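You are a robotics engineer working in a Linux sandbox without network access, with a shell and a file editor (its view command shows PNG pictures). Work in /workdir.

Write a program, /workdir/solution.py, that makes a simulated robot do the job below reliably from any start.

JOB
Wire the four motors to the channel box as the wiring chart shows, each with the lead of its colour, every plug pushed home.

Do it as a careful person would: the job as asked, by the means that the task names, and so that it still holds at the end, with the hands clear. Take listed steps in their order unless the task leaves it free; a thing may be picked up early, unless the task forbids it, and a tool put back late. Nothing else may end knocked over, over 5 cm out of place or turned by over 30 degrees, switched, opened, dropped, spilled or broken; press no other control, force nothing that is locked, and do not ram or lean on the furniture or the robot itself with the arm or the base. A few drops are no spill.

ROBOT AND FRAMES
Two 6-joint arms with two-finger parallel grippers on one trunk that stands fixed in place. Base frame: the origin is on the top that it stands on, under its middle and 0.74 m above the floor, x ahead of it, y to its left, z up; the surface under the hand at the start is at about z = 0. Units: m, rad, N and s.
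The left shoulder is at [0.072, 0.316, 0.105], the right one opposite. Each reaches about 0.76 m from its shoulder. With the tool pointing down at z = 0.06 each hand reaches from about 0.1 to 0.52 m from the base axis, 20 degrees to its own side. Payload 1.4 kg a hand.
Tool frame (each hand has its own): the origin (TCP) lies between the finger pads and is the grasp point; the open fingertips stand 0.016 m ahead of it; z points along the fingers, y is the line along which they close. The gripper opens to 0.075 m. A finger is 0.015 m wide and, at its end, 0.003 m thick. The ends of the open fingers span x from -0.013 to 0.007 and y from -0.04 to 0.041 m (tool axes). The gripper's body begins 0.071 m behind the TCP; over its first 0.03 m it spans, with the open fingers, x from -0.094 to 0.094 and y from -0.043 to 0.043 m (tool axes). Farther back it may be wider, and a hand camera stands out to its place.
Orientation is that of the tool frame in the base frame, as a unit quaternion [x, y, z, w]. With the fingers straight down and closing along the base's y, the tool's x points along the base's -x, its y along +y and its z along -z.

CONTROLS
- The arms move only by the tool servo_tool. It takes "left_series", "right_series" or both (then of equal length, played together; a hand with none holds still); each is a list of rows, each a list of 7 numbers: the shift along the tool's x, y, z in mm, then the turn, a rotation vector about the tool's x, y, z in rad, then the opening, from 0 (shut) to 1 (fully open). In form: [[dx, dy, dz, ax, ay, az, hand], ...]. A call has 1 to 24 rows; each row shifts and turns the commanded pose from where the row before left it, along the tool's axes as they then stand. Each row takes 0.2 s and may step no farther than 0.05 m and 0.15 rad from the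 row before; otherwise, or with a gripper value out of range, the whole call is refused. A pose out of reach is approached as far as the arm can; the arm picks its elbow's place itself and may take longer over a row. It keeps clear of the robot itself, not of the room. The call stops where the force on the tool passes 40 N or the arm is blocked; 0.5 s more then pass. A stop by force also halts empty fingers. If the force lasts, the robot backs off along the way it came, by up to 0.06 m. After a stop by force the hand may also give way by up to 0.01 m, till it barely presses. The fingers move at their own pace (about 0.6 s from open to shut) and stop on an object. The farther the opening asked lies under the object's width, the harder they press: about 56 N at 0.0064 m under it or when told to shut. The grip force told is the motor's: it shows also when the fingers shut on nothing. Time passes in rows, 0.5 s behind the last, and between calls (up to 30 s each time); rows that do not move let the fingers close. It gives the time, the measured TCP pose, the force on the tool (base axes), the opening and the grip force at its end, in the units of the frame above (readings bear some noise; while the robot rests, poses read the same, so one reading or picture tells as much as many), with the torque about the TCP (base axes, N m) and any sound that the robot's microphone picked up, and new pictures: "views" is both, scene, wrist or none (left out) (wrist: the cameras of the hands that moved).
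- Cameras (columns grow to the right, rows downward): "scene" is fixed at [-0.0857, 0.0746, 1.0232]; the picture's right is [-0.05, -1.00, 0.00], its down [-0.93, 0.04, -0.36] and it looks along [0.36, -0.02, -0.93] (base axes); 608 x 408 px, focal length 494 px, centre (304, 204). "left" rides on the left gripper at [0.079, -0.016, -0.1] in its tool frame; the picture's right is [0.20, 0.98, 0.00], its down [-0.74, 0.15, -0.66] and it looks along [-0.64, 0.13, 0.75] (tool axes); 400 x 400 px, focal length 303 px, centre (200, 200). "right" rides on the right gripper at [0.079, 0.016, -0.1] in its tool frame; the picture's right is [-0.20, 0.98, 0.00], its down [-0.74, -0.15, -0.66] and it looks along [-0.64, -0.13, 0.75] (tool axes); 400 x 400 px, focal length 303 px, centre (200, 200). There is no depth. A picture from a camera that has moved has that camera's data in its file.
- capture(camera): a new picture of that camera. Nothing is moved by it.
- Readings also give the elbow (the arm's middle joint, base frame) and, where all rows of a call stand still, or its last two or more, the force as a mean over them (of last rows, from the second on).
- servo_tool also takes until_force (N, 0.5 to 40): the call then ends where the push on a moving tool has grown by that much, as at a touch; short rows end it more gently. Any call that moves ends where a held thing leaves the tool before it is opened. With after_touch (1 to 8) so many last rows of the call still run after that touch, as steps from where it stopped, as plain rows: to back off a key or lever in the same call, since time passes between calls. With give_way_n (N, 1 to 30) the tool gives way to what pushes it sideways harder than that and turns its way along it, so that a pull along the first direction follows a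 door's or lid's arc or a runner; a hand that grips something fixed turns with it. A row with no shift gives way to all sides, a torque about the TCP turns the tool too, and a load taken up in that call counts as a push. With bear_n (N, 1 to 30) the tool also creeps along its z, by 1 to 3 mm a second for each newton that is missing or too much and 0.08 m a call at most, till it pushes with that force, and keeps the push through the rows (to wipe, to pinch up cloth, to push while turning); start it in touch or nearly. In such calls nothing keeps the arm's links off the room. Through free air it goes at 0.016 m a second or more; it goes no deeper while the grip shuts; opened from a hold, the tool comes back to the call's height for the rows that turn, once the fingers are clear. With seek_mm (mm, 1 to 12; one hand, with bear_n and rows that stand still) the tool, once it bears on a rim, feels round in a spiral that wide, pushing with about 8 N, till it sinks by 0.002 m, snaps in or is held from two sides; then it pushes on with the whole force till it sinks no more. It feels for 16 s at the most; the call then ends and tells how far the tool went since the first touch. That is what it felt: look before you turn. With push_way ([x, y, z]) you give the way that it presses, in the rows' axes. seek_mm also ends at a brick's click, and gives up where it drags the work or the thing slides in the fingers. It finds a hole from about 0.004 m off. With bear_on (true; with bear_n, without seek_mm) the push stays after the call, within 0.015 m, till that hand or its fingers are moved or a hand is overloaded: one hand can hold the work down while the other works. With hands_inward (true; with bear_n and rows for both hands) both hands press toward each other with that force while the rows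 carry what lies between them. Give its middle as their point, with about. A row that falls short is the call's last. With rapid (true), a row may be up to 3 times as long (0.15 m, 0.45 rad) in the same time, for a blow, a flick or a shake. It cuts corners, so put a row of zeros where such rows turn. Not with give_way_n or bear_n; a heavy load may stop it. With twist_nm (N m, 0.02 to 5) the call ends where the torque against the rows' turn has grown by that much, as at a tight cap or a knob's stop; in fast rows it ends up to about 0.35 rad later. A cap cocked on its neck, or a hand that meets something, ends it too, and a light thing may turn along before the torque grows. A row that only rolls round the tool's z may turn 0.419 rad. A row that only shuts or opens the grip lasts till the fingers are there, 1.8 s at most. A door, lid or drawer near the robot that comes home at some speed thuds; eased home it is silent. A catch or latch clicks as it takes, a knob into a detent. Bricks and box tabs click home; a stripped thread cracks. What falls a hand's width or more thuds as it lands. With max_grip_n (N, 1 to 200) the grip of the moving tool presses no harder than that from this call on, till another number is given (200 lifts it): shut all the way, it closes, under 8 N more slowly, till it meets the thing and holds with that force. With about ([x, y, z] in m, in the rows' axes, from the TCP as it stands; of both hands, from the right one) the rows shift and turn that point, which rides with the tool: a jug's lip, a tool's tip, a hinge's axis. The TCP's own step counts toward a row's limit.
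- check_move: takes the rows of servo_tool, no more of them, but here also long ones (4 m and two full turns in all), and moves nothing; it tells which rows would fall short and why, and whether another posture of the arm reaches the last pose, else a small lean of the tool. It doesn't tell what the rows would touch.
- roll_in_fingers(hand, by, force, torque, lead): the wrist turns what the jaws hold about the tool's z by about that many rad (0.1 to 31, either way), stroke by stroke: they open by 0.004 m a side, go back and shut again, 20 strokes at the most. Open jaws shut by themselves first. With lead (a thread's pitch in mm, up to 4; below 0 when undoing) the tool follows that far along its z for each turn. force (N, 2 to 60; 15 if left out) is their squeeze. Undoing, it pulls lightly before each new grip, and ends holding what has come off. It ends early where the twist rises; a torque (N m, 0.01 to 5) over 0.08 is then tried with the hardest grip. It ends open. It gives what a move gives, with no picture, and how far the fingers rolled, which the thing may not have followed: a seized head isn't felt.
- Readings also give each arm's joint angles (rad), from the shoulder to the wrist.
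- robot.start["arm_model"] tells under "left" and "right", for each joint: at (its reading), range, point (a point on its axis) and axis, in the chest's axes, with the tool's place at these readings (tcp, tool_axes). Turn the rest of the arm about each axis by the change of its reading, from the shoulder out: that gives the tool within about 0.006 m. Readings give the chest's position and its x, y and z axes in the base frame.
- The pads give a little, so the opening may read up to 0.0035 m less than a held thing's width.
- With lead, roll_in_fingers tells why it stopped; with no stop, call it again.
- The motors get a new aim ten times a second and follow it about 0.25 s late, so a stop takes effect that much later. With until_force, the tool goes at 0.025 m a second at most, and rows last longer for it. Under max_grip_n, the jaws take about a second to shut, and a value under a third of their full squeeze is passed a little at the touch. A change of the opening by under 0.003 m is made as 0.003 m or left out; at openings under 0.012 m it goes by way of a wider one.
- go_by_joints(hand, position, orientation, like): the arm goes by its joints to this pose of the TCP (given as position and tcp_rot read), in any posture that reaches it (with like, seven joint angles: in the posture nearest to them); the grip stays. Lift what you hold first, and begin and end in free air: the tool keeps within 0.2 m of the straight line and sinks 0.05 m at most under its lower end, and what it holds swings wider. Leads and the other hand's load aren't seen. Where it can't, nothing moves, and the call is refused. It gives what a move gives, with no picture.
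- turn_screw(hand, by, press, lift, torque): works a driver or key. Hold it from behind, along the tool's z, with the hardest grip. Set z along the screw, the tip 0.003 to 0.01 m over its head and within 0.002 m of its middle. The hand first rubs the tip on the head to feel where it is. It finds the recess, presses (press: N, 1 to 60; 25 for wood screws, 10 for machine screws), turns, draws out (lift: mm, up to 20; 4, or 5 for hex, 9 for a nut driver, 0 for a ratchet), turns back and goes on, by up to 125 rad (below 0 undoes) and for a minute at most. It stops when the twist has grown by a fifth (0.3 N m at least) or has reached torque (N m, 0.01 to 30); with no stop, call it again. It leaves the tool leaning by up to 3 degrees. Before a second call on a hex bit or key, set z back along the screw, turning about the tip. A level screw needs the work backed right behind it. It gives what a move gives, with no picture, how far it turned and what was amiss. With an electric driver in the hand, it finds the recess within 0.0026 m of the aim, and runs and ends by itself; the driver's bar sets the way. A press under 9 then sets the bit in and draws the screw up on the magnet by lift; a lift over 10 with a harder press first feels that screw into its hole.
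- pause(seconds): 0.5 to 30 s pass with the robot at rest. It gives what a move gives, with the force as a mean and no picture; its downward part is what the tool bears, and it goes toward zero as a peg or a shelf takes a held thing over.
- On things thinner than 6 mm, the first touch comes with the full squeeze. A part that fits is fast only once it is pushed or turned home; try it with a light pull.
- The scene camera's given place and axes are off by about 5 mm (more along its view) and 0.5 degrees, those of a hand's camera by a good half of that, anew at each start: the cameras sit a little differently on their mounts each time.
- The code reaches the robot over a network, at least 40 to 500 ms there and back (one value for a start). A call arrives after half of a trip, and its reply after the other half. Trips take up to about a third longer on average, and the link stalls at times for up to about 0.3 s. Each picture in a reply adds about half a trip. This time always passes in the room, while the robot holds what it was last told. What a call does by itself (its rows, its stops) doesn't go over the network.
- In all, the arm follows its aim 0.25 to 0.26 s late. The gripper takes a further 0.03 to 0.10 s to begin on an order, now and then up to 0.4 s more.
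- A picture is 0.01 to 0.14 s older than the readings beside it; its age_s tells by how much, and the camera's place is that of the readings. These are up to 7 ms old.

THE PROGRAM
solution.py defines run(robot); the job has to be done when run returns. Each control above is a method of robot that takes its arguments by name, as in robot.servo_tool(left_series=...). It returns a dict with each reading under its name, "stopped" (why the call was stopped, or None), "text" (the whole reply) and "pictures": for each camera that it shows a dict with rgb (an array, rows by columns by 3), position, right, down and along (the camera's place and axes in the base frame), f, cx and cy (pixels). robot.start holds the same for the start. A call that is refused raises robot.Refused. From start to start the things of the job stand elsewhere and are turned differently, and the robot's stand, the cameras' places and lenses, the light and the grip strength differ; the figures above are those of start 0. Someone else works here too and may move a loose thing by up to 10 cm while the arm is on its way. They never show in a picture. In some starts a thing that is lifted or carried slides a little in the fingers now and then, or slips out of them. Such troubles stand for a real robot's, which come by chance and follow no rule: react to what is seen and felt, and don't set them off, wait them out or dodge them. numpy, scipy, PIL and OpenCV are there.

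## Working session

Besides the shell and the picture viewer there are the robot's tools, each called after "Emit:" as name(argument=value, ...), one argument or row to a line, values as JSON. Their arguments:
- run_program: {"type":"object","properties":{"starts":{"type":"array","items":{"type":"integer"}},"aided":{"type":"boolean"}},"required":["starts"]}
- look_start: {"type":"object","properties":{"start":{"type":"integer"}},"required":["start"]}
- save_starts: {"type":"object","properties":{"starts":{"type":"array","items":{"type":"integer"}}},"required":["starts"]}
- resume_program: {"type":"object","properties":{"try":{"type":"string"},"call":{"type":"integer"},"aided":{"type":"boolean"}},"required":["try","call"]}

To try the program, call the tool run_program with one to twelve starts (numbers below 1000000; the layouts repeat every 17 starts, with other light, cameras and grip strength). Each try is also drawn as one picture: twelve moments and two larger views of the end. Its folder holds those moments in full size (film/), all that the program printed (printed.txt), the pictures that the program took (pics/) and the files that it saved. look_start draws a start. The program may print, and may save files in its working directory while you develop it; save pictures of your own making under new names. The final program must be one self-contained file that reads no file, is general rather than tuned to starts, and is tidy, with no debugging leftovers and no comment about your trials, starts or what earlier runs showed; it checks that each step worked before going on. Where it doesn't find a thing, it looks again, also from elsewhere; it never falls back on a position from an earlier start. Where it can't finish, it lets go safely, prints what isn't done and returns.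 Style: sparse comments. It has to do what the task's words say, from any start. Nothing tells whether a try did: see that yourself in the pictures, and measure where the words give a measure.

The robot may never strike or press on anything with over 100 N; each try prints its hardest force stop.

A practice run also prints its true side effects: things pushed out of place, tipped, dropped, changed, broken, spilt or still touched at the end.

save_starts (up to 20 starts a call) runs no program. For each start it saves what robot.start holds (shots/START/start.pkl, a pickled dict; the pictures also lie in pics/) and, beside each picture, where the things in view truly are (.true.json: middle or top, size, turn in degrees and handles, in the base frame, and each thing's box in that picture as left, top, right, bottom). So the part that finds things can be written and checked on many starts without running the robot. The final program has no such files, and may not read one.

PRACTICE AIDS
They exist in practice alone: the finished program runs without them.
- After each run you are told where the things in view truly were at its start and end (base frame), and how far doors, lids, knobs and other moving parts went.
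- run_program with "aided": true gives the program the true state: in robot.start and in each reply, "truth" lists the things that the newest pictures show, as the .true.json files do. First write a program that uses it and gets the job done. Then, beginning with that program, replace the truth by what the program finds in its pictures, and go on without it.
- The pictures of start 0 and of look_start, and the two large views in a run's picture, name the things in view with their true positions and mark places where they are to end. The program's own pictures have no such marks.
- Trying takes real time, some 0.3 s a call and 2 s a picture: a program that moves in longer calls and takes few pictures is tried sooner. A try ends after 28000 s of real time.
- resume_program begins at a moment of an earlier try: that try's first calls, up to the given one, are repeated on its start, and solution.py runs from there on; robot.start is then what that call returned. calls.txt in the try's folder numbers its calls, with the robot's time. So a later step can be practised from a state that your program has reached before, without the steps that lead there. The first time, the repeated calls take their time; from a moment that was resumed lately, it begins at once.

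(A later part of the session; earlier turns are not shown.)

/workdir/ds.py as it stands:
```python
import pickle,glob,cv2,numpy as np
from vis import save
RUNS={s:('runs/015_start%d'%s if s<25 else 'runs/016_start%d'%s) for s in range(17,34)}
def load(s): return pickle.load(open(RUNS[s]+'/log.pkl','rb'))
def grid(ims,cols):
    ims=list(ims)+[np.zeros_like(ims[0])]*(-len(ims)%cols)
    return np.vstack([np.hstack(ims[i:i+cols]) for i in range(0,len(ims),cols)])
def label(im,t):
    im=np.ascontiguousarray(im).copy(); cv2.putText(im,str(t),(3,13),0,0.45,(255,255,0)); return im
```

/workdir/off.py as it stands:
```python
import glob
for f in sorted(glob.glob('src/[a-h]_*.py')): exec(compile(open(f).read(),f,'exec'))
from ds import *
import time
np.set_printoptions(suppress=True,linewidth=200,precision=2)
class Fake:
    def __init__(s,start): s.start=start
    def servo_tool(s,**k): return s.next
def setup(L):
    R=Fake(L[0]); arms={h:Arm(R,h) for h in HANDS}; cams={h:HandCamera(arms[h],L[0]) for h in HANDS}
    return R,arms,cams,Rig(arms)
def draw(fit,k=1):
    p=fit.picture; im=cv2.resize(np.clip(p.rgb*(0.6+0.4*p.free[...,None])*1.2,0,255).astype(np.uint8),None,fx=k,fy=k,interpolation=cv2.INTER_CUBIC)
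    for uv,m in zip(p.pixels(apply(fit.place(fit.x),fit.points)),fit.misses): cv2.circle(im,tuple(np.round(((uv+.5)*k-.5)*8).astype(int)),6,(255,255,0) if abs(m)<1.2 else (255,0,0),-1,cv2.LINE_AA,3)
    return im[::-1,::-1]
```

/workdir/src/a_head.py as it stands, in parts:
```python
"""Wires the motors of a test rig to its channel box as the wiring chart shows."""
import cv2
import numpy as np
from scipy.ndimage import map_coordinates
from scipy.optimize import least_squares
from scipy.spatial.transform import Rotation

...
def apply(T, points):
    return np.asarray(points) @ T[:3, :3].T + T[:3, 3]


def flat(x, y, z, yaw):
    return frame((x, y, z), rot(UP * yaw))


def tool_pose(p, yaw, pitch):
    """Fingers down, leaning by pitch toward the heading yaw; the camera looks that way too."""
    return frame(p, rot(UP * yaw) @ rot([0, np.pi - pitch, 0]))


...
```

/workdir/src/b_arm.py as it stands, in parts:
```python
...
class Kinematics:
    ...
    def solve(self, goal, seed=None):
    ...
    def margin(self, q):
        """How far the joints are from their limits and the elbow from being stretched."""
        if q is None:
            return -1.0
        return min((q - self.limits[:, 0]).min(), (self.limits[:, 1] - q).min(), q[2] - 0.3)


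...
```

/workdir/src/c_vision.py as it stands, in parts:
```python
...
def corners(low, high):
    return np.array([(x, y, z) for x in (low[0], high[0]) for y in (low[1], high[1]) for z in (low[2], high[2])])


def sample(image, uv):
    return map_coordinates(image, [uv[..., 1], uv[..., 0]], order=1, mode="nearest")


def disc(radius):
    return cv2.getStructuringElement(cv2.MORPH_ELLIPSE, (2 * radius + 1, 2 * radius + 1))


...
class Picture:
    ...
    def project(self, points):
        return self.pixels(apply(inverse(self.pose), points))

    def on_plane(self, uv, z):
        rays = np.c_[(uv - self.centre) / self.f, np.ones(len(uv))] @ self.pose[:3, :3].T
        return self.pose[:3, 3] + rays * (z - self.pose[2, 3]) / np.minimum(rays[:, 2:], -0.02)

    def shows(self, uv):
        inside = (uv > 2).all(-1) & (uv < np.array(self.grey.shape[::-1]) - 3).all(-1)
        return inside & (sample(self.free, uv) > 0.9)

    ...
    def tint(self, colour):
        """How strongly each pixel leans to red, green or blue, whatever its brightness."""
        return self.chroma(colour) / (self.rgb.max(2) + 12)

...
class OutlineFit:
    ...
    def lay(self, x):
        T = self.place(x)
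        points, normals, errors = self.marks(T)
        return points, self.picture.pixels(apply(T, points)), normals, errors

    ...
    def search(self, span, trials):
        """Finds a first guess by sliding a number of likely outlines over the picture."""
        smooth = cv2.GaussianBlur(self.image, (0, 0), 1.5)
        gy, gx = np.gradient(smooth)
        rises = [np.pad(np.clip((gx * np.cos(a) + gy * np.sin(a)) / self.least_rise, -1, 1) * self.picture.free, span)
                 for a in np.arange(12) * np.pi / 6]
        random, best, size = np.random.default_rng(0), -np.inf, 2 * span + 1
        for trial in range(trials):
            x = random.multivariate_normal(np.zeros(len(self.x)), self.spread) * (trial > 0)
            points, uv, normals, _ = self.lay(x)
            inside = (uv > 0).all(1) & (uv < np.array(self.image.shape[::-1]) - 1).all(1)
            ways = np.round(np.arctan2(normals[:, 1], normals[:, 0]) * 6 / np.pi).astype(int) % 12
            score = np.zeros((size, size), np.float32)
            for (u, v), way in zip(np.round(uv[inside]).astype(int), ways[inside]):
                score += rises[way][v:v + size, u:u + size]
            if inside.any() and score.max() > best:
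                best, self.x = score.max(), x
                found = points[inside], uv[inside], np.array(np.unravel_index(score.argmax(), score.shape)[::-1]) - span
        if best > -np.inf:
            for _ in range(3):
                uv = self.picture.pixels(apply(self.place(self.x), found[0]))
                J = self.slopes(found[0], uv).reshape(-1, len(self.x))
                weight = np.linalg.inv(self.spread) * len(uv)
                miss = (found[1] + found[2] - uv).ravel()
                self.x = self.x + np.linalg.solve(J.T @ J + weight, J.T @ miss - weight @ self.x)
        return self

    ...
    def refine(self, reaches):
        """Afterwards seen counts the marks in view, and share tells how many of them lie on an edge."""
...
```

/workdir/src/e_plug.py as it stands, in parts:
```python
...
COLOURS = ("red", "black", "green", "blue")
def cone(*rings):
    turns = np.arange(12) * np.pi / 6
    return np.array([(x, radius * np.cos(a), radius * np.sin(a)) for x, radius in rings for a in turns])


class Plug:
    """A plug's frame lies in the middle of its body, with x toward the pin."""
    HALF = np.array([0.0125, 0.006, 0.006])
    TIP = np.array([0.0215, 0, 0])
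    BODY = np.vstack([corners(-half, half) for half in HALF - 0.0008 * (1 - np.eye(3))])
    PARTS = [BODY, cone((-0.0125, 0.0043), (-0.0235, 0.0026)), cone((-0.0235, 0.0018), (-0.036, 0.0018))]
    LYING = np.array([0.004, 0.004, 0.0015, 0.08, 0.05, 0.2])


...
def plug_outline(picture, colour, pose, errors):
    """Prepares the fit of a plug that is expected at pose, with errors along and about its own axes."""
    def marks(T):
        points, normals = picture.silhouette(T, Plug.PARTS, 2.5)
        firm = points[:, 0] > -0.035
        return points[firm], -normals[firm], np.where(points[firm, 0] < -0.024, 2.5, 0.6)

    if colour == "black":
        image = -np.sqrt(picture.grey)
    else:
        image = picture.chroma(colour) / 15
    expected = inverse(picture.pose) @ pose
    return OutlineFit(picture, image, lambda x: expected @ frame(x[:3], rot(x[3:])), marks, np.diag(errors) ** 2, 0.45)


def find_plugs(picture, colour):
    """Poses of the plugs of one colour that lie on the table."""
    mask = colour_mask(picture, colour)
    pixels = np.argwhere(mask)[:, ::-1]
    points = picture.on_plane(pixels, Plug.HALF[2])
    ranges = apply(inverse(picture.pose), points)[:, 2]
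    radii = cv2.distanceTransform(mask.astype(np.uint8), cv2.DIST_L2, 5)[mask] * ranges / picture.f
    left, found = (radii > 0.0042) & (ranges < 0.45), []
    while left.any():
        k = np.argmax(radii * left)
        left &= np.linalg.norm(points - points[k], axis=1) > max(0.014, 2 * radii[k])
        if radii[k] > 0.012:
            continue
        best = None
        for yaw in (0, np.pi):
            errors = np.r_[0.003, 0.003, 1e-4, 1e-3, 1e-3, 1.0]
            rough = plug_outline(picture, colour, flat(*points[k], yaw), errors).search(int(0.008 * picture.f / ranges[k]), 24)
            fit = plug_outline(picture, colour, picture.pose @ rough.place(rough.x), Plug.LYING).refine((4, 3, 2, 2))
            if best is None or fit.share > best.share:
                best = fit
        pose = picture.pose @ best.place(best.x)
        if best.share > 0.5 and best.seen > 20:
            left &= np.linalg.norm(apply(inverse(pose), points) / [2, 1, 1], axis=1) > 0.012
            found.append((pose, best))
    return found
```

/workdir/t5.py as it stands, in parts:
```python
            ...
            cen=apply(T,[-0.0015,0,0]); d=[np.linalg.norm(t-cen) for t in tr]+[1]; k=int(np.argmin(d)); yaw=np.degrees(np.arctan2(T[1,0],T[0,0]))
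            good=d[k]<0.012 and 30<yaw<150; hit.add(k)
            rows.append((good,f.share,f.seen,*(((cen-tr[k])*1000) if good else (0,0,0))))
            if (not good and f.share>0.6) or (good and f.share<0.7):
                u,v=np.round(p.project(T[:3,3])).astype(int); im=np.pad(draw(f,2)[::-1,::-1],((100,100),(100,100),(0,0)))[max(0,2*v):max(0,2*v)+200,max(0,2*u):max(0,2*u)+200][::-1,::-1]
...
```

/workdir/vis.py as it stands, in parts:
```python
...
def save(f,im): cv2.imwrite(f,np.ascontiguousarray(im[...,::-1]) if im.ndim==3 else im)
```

View /workdir/v/a.png

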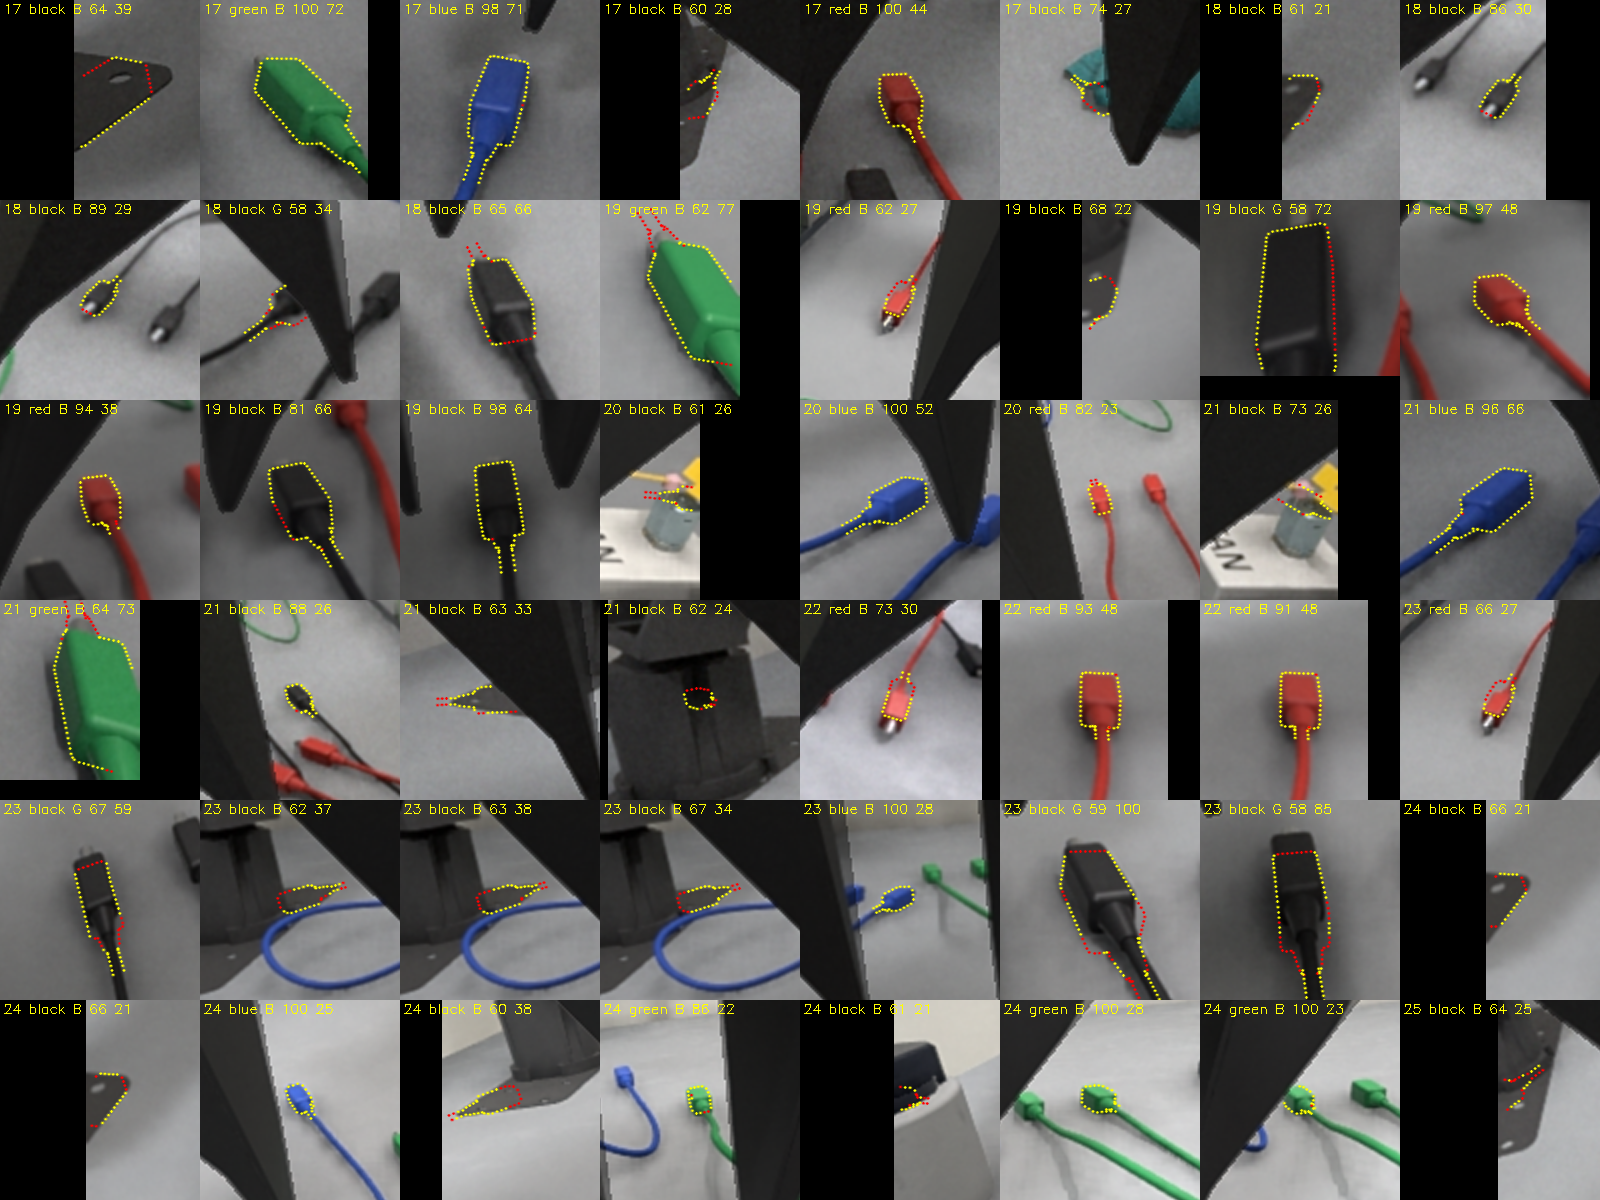

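```bash
cd /workdir && python - <<'E'
s=open('src/c_vision.py').read()
old=s[s.index("        random, best, size ="):s.index("            points, uv, normals, _ = self.lay(x)")]
new='''        random, best, size = np.random.default_rng(0), -np.inf, 2 * span + 1
        for trial in range(trials):
            x = random.multivariate_normal(np.zeros(len(self.x)), self.spread) * (trial > 0)
            if trial > 0.6 * trials:
                x = 0.95 * self.x + 0.3 * x
'''
s=s.replace(old,new)
open('src/c_vision.py','w').write(s)
s=open('src/e_plug.py').read()
s=s.replace("search(int(0.008 * picture.f / ranges[k]), 24)","search(int(0.012 * picture.f / ranges[k]), 30)")
open('src/e_plug.py','w').write(s)
s=open('t5.py').read()
s=s.replace("d[k]<0.012","d[k]<0.025").replace("if (not good and f.share>0.6) or (good and f.share<0.7)","if good and f.share>0.85 and f.seen>50: FITS.append((st,c,data,free,pose,T))\n            if (not good and f.share>0.72) or (good and f.share<0.75)").replace("ims=[];","ims=[]; FITS=[];")
s+="\npickle.dump(FITS,open('F.pkl','wb'))\n"
open('t5.py','w').write(s)
E
python t5.py hover
cat > ba4.py <<'E'
from off import *
F=pickle.load(open('F.pkl','rb'))
def parts(t):
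    hl,ch,r1,r2,l,rc=t[:6]
    H=np.array([hl,6,6])*1e-3
    return [np.vstack([corners(-h,h) for h in H-ch*1e-3*(1-np.eye(3))]),cone((-H[0],r1*1e-3),(-H[0]-l*1e-3,r2*1e-3)),cone((-H[0]-l*1e-3,rc*1e-3),(-0.036,rc*1e-3))]
pics=[]
for st,c,data,free,pose,T in F[::2]:
    p=Picture(data,pose); p.free=free.astype(np.float32); pics.append([p,c,T])
def cost(t,sel=None,upd=False):
    Plug.PARTS=parts(t); tot=0; n=0; Z=[]
    for o in pics:
        p,c,T=o
        f=plug_outline(p,c,T,[0.02,0.02,0.02,0.05,0.05,0.2]).refine((2,2)); m=np.minimum(abs(f.misses),1.0)[f.points[:,0]>-0.0245]; tot+=(m**2).sum(); n+=len(m)
        T2=p.pose@f.place(f.x); Z.append((COLOURS.index(c),T2[2,3]*1000,np.degrees(np.arcsin(T2[2,0]))))
        if upd: o[2]=T2
    return np.sqrt(tot/n),np.array(Z)
t=np.array([12.5,0.8,4.3,2.6,11,1.8]); c0,Z=cost(t,upd=True); print(len(pics),c0)
for it in range(2):
    for k,d in enumerate([0.4,0.3,0.3,0.2,0.7,0.15]):
        e=np.eye(6)[k]*d; a,b,c=cost(t-e)[0],cost(t)[0],cost(t+e)[0]
        s=np.clip((a-c)/(2*max(a+c-2*b,1e-4)),-1.5,1.5); t=t+s*e
    c0,Z=cost(t,upd=True); print(t,c0,[(c,Z[Z[:,0]==k,1:].mean(0),Z[Z[:,0]==k,1:].std(0)) for k,c in enumerate(COLOURS)])
E
python ba4.py
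```

```text
260 good share [0.64 0.82 0.94 0.97] bad 68 [0.66 0.67 0.67 0.68 0.69 0.7  0.71 0.76 0.86 0.92 0.95 1.  ] err [-1.83  8.21 -2.  ] [3.63 3.25 1.3 ] 115.41891765594482 16
105 0.36391411554451947
[13.1   1.25  4.09  2.5  11.51  1.86] 0.29504135406128806 [('red', array([3.96, 1.5 ]), array([2.12, 1.05])), ('black', array([3.01, 2.94]), array([1.4 , 0.92])), ('green', array([1.37, 1.89]), array([1.74, 1.42])), ('blue', array([3.5 , 1.27]), array([1.2 , 1.06]))]
[13.36  1.36  4.08  2.46 11.98  2.08] 0.28463799931412836 [('red', array([4.23, 0.61]), array([2.25, 1.29])), ('black', array([3.43, 1.68]), array([1.62, 1.35])), ('green', array([1.64, 1.04]), array([2.02, 1.7 ])), ('blue', array([3.95, 0.16]), array([1.35, 1.1 ]))]
```

View /workdir/v/a.png

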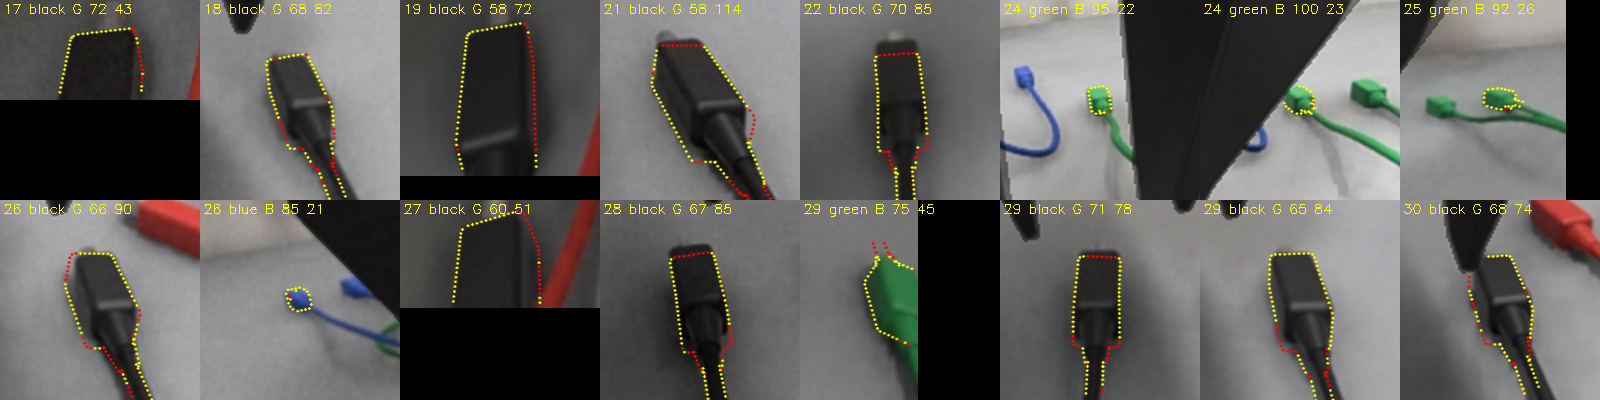

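```bash
cd /workdir && python - <<'E'
s=open('src/e_plug.py').read()
s=s.replace("HALF = np.array([0.0125, 0.006, 0.006])","HALF = np.array([0.013, 0.006, 0.006])").replace("HALF - 0.0008 *","HALF - 0.0012 *").replace("cone((-0.0125, 0.0043), (-0.0235, 0.0026)), cone((-0.0235, 0.0018), (-0.036, 0.0018))","cone((-0.013, 0.0041), (-0.0245, 0.0025)), cone((-0.0245, 0.002), (-0.036, 0.002))").replace("< -0.024, 2.5","< -0.0248, 2.5")
open('src/e_plug.py','w').write(s)
E
cat > t6.py <<'E'
from off import *
P=pickle.load(open('P.pkl','rb')); rows={}
for st,h,tag,data,free,pose,W,truth in P:
    p=Picture(data,pose); p.free=free.astype(np.float32); az=np.degrees(np.arctan2(pose[1,2],pose[0,2]))
    for c in ('red','green','blue'):
        for t in [np.array(t['centre']) for t in truth if t['name']==c+' plug']:
            if np.linalg.norm(t-pose[:3,3])>0.25 or not p.shows(p.project(t+np.array([[0,0.025,0],[0,-0.03,0],[0.01,0,0],[-0.01,0,0]]))).all(): continue
            r=plug_outline(p,c,flat(*t,1.57),[0.003,0.003,1e-4,1e-3,1e-3,0.3]).search(20,12)
            f=plug_outline(p,c,pose@r.place(r.x),[0.02,0.02,0.02,0.03,0.03,0.2]).refine((4,3,2,2)); T=pose@f.place(f.x)
            if f.share<0.9: continue
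            cen=apply(T,[-0.0015,0,0]); e=pose[:3,3]; ray=cen-e; onp=e+ray*(t[2]-e[2])/ray[2]
            rows.setdefault((h,tag,int(np.round(az/45)*45)),[]).append(np.r_[(cen-t)*1000,(onp-t)[:2]*1000,(np.linalg.norm(ray)/np.linalg.norm(t-e)-1)*100])
for k,r in sorted(rows.items()): print(k,len(r),np.mean(r,0),np.std(r,0))
E
python t6.py
```

```text
('left', 'hover', 45) 3 [ 3.73  6.32 -3.23  0.42  2.64  4.23] [0.69 0.87 0.47 0.94 1.13 0.42]
('left', 'hover', 90) 64 [-3.06  7.87 -3.19 -2.86  3.38  4.99] [2.79 2.46 1.56 1.82 2.63 1.12]
('left', 'hover', 135) 26 [-6.44  7.26 -2.5  -4.87  3.79  5.29] [3.51 1.68 1.22 3.01 2.09 0.93]
('left', 'rig', -45) 1 [ 2.57 -4.68 -5.    0.03 -0.99  4.07] [0. 0. 0. 0. 0. 0.]
('left', 'rig', 0) 13 [ 3.82 -0.34 -2.09  1.41 -1.17  2.7 ] [1.84 1.36 0.99 1.42 0.77 0.89]
('left', 'rig', 45) 2 [ 1.66 10.54 -3.98 -0.36  4.4   4.84] [1.23 0.72 0.2  0.67 0.42 0.33]
('right', 'hover', 45) 2 [ 8.79  9.03 -3.59  2.54  5.48  5.53] [1.94 0.48 0.63 0.15 0.14 0.48]
('right', 'hover', 90) 39 [ 1.07  9.79 -1.77  0.7   6.96  5.16] [2.69 3.52 1.6  2.71 3.05 1.49]
('right', 'hover', 135) 2 [-1.61 15.73 -4.28 -1.96  6.98  7.24] [0.57 9.75 2.15 1.27 3.71 3.47]
('right', 'rig', 0) 18 [ 3.85  1.72 -3.07  1.08  0.23  2.53] [1.33 1.97 1.75 1.44 1.19 0.61]
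('right', 'rig', 45) 4 [ 2.25  7.75 -4.97  0.59  0.51  4.11] [1.05 2.67 0.86 0.79 1.13 1.08]
('right', 'survey', 90) 1 [ 5.52  7.73 -6.02  3.91  3.84  4.33] [0. 0. 0. 0. 0. 0.]
```

```bash
cd /workdir && python - <<'E'
s=open('src/e_plug.py').read()
s=s.replace("HALF = np.array([0.013, 0.006, 0.006])","HALF = np.array([0.0126, 0.0058, 0.0058])").replace("cone((-0.013, 0.0041), (-0.0245, 0.0025)), cone((-0.0245, 0.002), (-0.036, 0.002))","cone((-0.0126, 0.004), (-0.0238, 0.0024)), cone((-0.0238, 0.0019), (-0.036, 0.0019))").replace("< -0.0248, 2.5","< -0.024, 2.5")
s=s.replace("image = -np.sqrt(picture.grey)","image = -4 * np.log(picture.grey + 5)")
s=s.replace('''            fit = plug_outline(picture, colour, picture.pose @ rough.place(rough.x), Plug.LYING).refine((4, 3, 2, 2))''','''            fit = plug_outline(picture, colour, picture.pose @ rough.place(rough.x), Plug.LYING).refine((7, 5, 3, 2, 2))''')
s=s.replace("(ranges < 0.45)","(ranges < 0.4)")
open('src/e_plug.py','w').write(s)
E
python t5.py hover
```

```text
249 good share [0.84 0.87 0.96 0.98] bad 49 [0.66 0.66 0.66 0.67 0.67 0.69 0.69 0.7  0.7  0.77 0.82 1.  ] err [-1.51  5.12  0.27] [2.72 3.31 1.01] 87.45822477340698 5
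```

View /workdir/v/a.png

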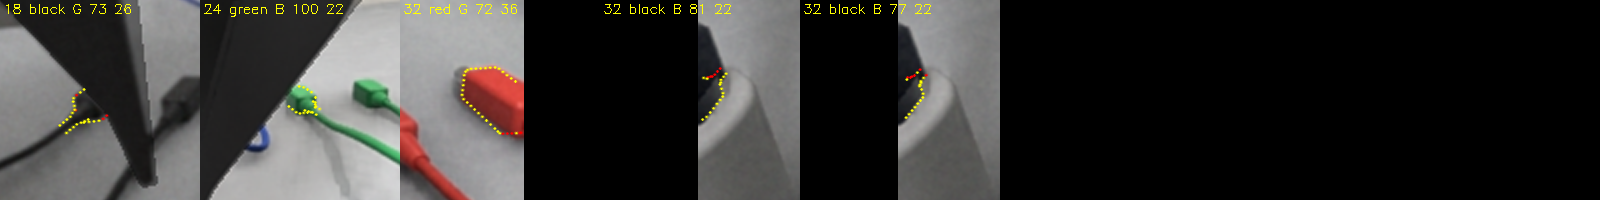

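```bash
cd /workdir && cat >> src/e_plug.py <<'E'


def read_chart(picture):
    """The two sockets of each colour, from the row of eight dots at which the chart's wires end; else None."""
    darkest = picture.rgb.min(2)
    ink = (darkest < 0.62 * cv2.morphologyEx(darkest, cv2.MORPH_CLOSE, disc(9))) & (picture.free > 0)
    fine = cv2.resize(ink.astype(np.float32), None, fx=2, fy=2, interpolation=cv2.INTER_CUBIC) > 0.5
    thickness = cv2.distanceTransform(fine.astype(np.uint8), cv2.DIST_L2, 5) / 2
    tints = {colour: picture.tint(colour) for colour in COLOURS if colour != "black"}
    for radius in np.arange(4.4, 2.3, -0.2):
        dots = cv2.connectedComponentsWithStats((thickness > radius).astype(np.uint8))[3][1:] / 2 - 0.25
        dots = dots[np.argsort(picture.on_plane(dots, 0)[:, 1] / np.linalg.norm(picture.on_plane(dots, 0), axis=1))[::-1]]
        for first, last in itertools.combinations(range(len(dots)), 2):
            along, between = dots[last] - dots[first], dots[first:last + 1]
            row = between[abs((between - dots[first]) @ [along[1], -along[0]]) < 2 * np.linalg.norm(along)]
            if len(row) != len(Rig.SOCKETS):
                continue
            wiring = {colour: [] for colour in COLOURS}
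            for name, dot in zip(Rig.SOCKETS, row):
                strength, colour = max((sample(tint, dot[None])[0], colour) for colour, tint in tints.items())
                wiring[colour if strength > 0.16 else "black"].append(name)
            if all(sorted(name.isdigit() for name in ends) == [False, True] for ends in wiring.values()):
                return wiring
    return None
E
python - <<'E'
s=open('/workdir/src/e_plug.py').read()
s=s.replace('''        dots = dots[np.argsort(picture.on_plane(dots, 0)[:, 1] / np.linalg.norm(picture.on_plane(dots, 0), axis=1))[::-1]]''','''        dots = dots[np.argsort(-dots @ picture.pose[1, :2])]''')
open('/workdir/src/e_plug.py','w').write(s)
s=open('/workdir/src/a_head.py').read()
s=s.replace("import cv2\n","import itertools\n\nimport cv2\n").replace("from scipy.optimize import least_squares\n","")
open('/workdir/src/a_head.py','w').write(s)
E
cat > t7.py <<'E'
from off import *
P=pickle.load(open('P.pkl','rb')); ims=[]; want={'red':['2','WINCH'],'black':['4','RIGHT'],'green':['FAN','3'],'blue':['LEFT','1']}; n=0;t0=time.time()
for st,h,tag,data,free,pose,W,truth in P:
    p=Picture(data,pose); p.free=free.astype(np.float32); w=read_chart(p)
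    if w and w!=want: print('WRONG',st,h,tag,w)
    n+=w==want
    if tag=='chart' and not w: ims.append(label(data['rgb'][::-1,::-1],(st,h)))
print(n,len(ims),time.time()-t0); save('v/a.png',grid(ims[:12],4))
E
python t7.py
```

```text
27 7 33.7666962146759
```

View /workdir/v/a.png

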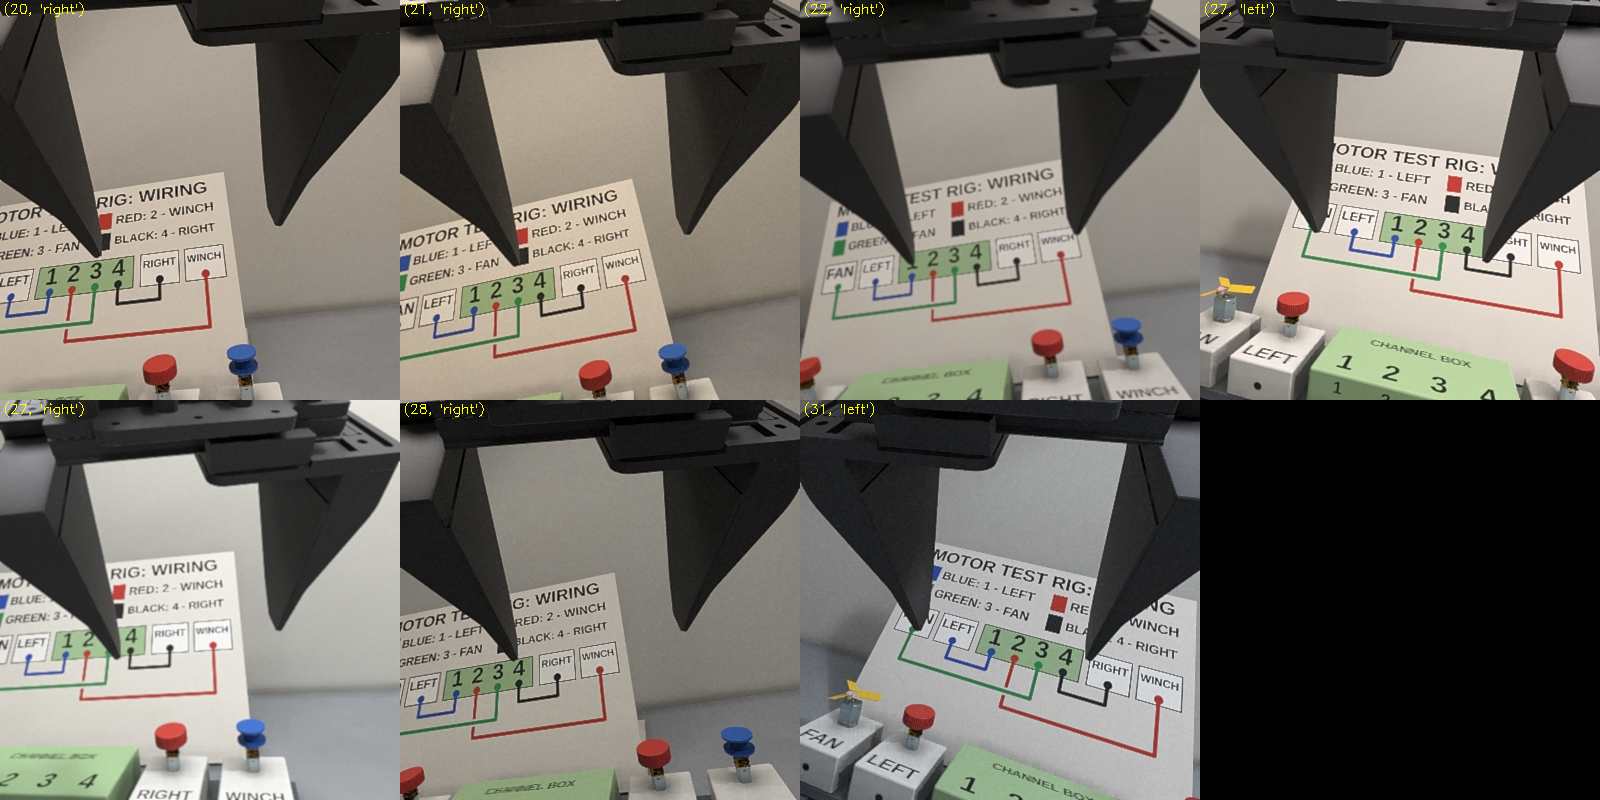

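```bash
cd /workdir && cat e12.py; python - <<'E'
from off import *
L=load(24); R,arms,cams,rig=setup(L); A=arms['left']; print(A.kin.limits, A.kin.base, arms['right'].kin.base)
for yaw_rel in (0,60):
  for pitch in (-20,-10,0,10):
    print('rel',yaw_rel,'pitch',pitch,[ (r,max([z for z in np.arange(0.02,0.3,0.01) if A.kin.margin(A.kin.solve(tool_pose((0.06+r,0.3,z),np.radians(yaw_rel),np.radians(pitch))))>0.1]+[0]).__round__(2).__float__()) for r in (0.1,0.15,0.2,0.25,0.3,0.4,0.5)])
E
```

```text
r=np.radians
def run(robot):
  try:
    L,R=[Arm(robot,h) for h in HANDS]; LOG.append(robot.start)
    def go(A,p,yaw,pit):
        T=tool_pose(p,r(yaw),r(pit)); A.move(T); say(A.hand,p,(A.pose[:3,3]-p)*1000,np.degrees(rotvec(A.pose[:3,:3]@T[:3,:3].T)),A.band*1000)
    def shot(h): LOG.append(robot.capture(camera=h))
    go(R,(0.28,-0.1,0.13),90,45)
    for yaw in (0,-45,-90):
        go(L,(0.28,0.1,0.08),yaw,0)
        for g in (1,0.15):
            L.set_opening(g); shot('right')
    go(L,(0.28,0.1,0.022),0,30); go(R,(0.28,-0.08,0.07),90,40); shot('right')
    go(L,(0.25,0.5,0.15),45,10); go(R,(0.28,0.0,0.1),60,10);go(R,(0.2,-0.15,0.1),70,0)
    for g in (1,0.7,0.42,0.15,0):
        for A in (L,R): A.set_opening(g); shot(A.hand)
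  finally:
    pickle.dump(LOG,open('log.pkl','wb'))
[[-2.58  3.02]
 [-1.54  2.06]
 [ 0.03  3.05]
 [-1.54  1.54]
 [ 0.03  3.11]
 [-2.06  2.06]] [0.06 0.3  0.06] [ 0.06 -0.3   0.06]
rel 0 pitch -20 [(0.1, 0.09), (0.15, 0.09), (0.2, 0.09), (0.25, 0.07), (0.3, 0.04), (0.4, 0.0), (0.5, 0.0)]
rel 0 pitch -10 [(0.1, 0.1), (0.15, 0.12), (0.2, 0.12), (0.25, 0.11), (0.3, 0.09), (0.4, 0.0), (0.5, 0.0)]
rel 0 pitch 0 [(0.1, 0.12), (0.15, 0.14), (0.2, 0.15), (0.25, 0.15), (0.3, 0.14), (0.4, 0.09), (0.5, 0.0)]
rel 0 pitch 10 [(0.1, 0.13), (0.15, 0.17), (0.2, 0.18), (0.25, 0.19), (0.3, 0.19), (0.4, 0.15), (0.5, 0.04)]
rel 60 pitch -20 [(0.1, 0.09), (0.15, 0.11), (0.2, 0.11), (0.25, 0.11), (0.3, 0.09), (0.4, 0.02), (0.5, 0.0)]
rel 60 pitch -10 [(0.1, 0.1), (0.15, 0.12), (0.2, 0.13), (0.25, 0.13), (0.3, 0.12), (0.4, 0.07), (0.5, 0.0)]
rel 60 pitch 0 [(0.1, 0.11), (0.15, 0.13), (0.2, 0.15), (0.25, 0.15), (0.3, 0.14), (0.4, 0.1), (0.5, 0.0)]
rel 60 pitch 10 [(0.1, 0.11), (0.15, 0.14), (0.2, 0.16), (0.25, 0.17), (0.3, 0.17), (0.4, 0.13), (0.5, 0.03)]
```

```bash
cd /workdir && grep -l STIFF e*.py; grep -l "snap" e*.py exp*.py; cat e11.py | head -60; cat e10.py | head -50
```

```text
e10.py
e11.py
def rep(o):
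    say('     truth',[(t['centre'],t['tilt']) for t in truth(o,'red plug') if t['centre'][0]>0.33],[(t['centre'],t['yaw']) for t in truth(o,'motor test rig')],o['right_wrist_torque'])
K=np.array([80,80,80,13,10,10.])
def sync(A,c,R):
    o=A.r.go_by_joints(hand='right',position=list(c),orientation=list(Rot.from_matrix(R).as_quat())); A.take(o); A.cp=c; A.cR=R
def run(robot):
  try:
    A=Arm(robot,'right'); LOG.append(robot.start); A.g=0
    R0=rot(np.radians([1.2,-0.3,2.3]))@orient(0,30); p=np.array([0.3656,-0.2047,0.0385])
    for tilt,dz in ((2.5,0.0035),(4,0.004),(2.5,0.0025)):
        say('TILT',tilt,dz); say('')
        R=rot(np.radians([0,tilt,0]))@R0
        sync(A,p+[-0.05,0,0.02],R)
        pp=p+[0,0,dz]
        A.line(pp+[-0.03,0,0],R,step=0.01)
        A.line(pp+[-0.012,0,0],R,step=0.005)
        rep(A.line(pp+[0.001,0,0],R,step=0.003,views='wrist'))
        q=A.qc; Jm=A.k.fk(A.q,True)[2]
        def cmd(f): return q+np.linalg.solve(Jm,[A.p[0]-pp[0]-0.001,0,0,0,0,0])+Jm[0]*f/K
        f0=0
        for F in (2,4,7,10,13,15,17,18,19,20,21,22):
            o=A.send([cmd(f) for f in np.linspace(f0,F,3)[1:]],hold=1,views='wrist'); A.tell(pp,R); rep(o); f0=F
            if o['stopped'] or 'snap' in o['text']: break
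        if not o['stopped']: o=A.send([cmd(f) for f in np.linspace(f0,0,6)],views='wrist'); A.tell(pp,R); rep(o)
        q=A.k.ik(A.p,A.R,A.q)
        for F in (-2,-4,-6,-8,-10,-12,-14,-16,-18,-20):
            o=A.send([q+Jm[0]*f/K for f in (F+1,F)],hold=1,views='wrist'); A.tell(pp,R); rep(o)
            if 'pop' in o['text'] or A.p[0]<pp[0] or o['stopped']: break
        A.line(pp+[-0.04,0,0.01],R,step=0.01)
  finally:
    pickle.dump(LOG,open('log.pkl','wb'))
def rep(o):
    say('     truth',[(t['centre'],t['tilt']) for t in truth(o,'red plug') if t['centre'][0]>0.33],[(t['centre'],t['yaw']) for t in truth(o,'motor test rig')],o['right_wrist_torque'],[l for l in o['text'].split('\n') if not l.startswith(('left','right','chest','clock'))])
K=np.array([80,80,80,13,10,10.])
def run(robot):
  try:
    A=Arm(robot,'right'); LOG.append(robot.start); A.g=0
    R=rot(np.radians([1.2,-0.3,2.3]))@orient(0,30); p=np.array([0.3656,-0.2047,0.0385])
    c=p+[-0.05,0,0.02]
    o=robot.go_by_joints(hand='right',position=list(c),orientation=list(Rot.from_matrix(R).as_quat())); A.take(o); A.cp=c; A.cR=R; A.tell(A.cp,R)
    for down in (0,0.3,0.6):
        say('DOWN',down)
        pp=p+[0,0,0.001]
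        A.line(pp+[-0.03,0,0],R,step=0.01)
        A.line(pp+[-0.012,0,0],R,step=0.005)
        rep(A.line(pp+[-0.001,0,0],R,step=0.003,views='wrist'))
        q=A.qc; Jm=A.k.fk(A.q,True)[2]
        def cmd(f): return q+(Jm[0]*f-Jm[2]*down*max(0,f-12)*2)/K
        f0=0
        for F in (4,8,12,15,17,18,19,20,21,22,23,24,25,26,27):
            o=A.send([cmd(f) for f in np.linspace(f0,F,3)[1:]],hold=1,views='wrist'); A.tell(pp,R); rep(o); f0=F
            if o['stopped']: return
            if 'snap' in o['text']: break
        rep(A.send([cmd(f) for f in np.linspace(f0,0,6)],views='wrist')); A.tell(pp,R)
        for F in (-4,-8,-12,-14,-16,-18,-20,-22,-24):
            o=A.send([cmd(f) for f in (F+1,F)],hold=1,views='wrist'); A.tell(pp,R); rep(o)
            if 'pop' in o['text']: break
        A.line(pp+[-0.05,0,0.01],R,step=0.01)
  finally:
    pickle.dump(LOG,open('log.pkl','wb'))
```

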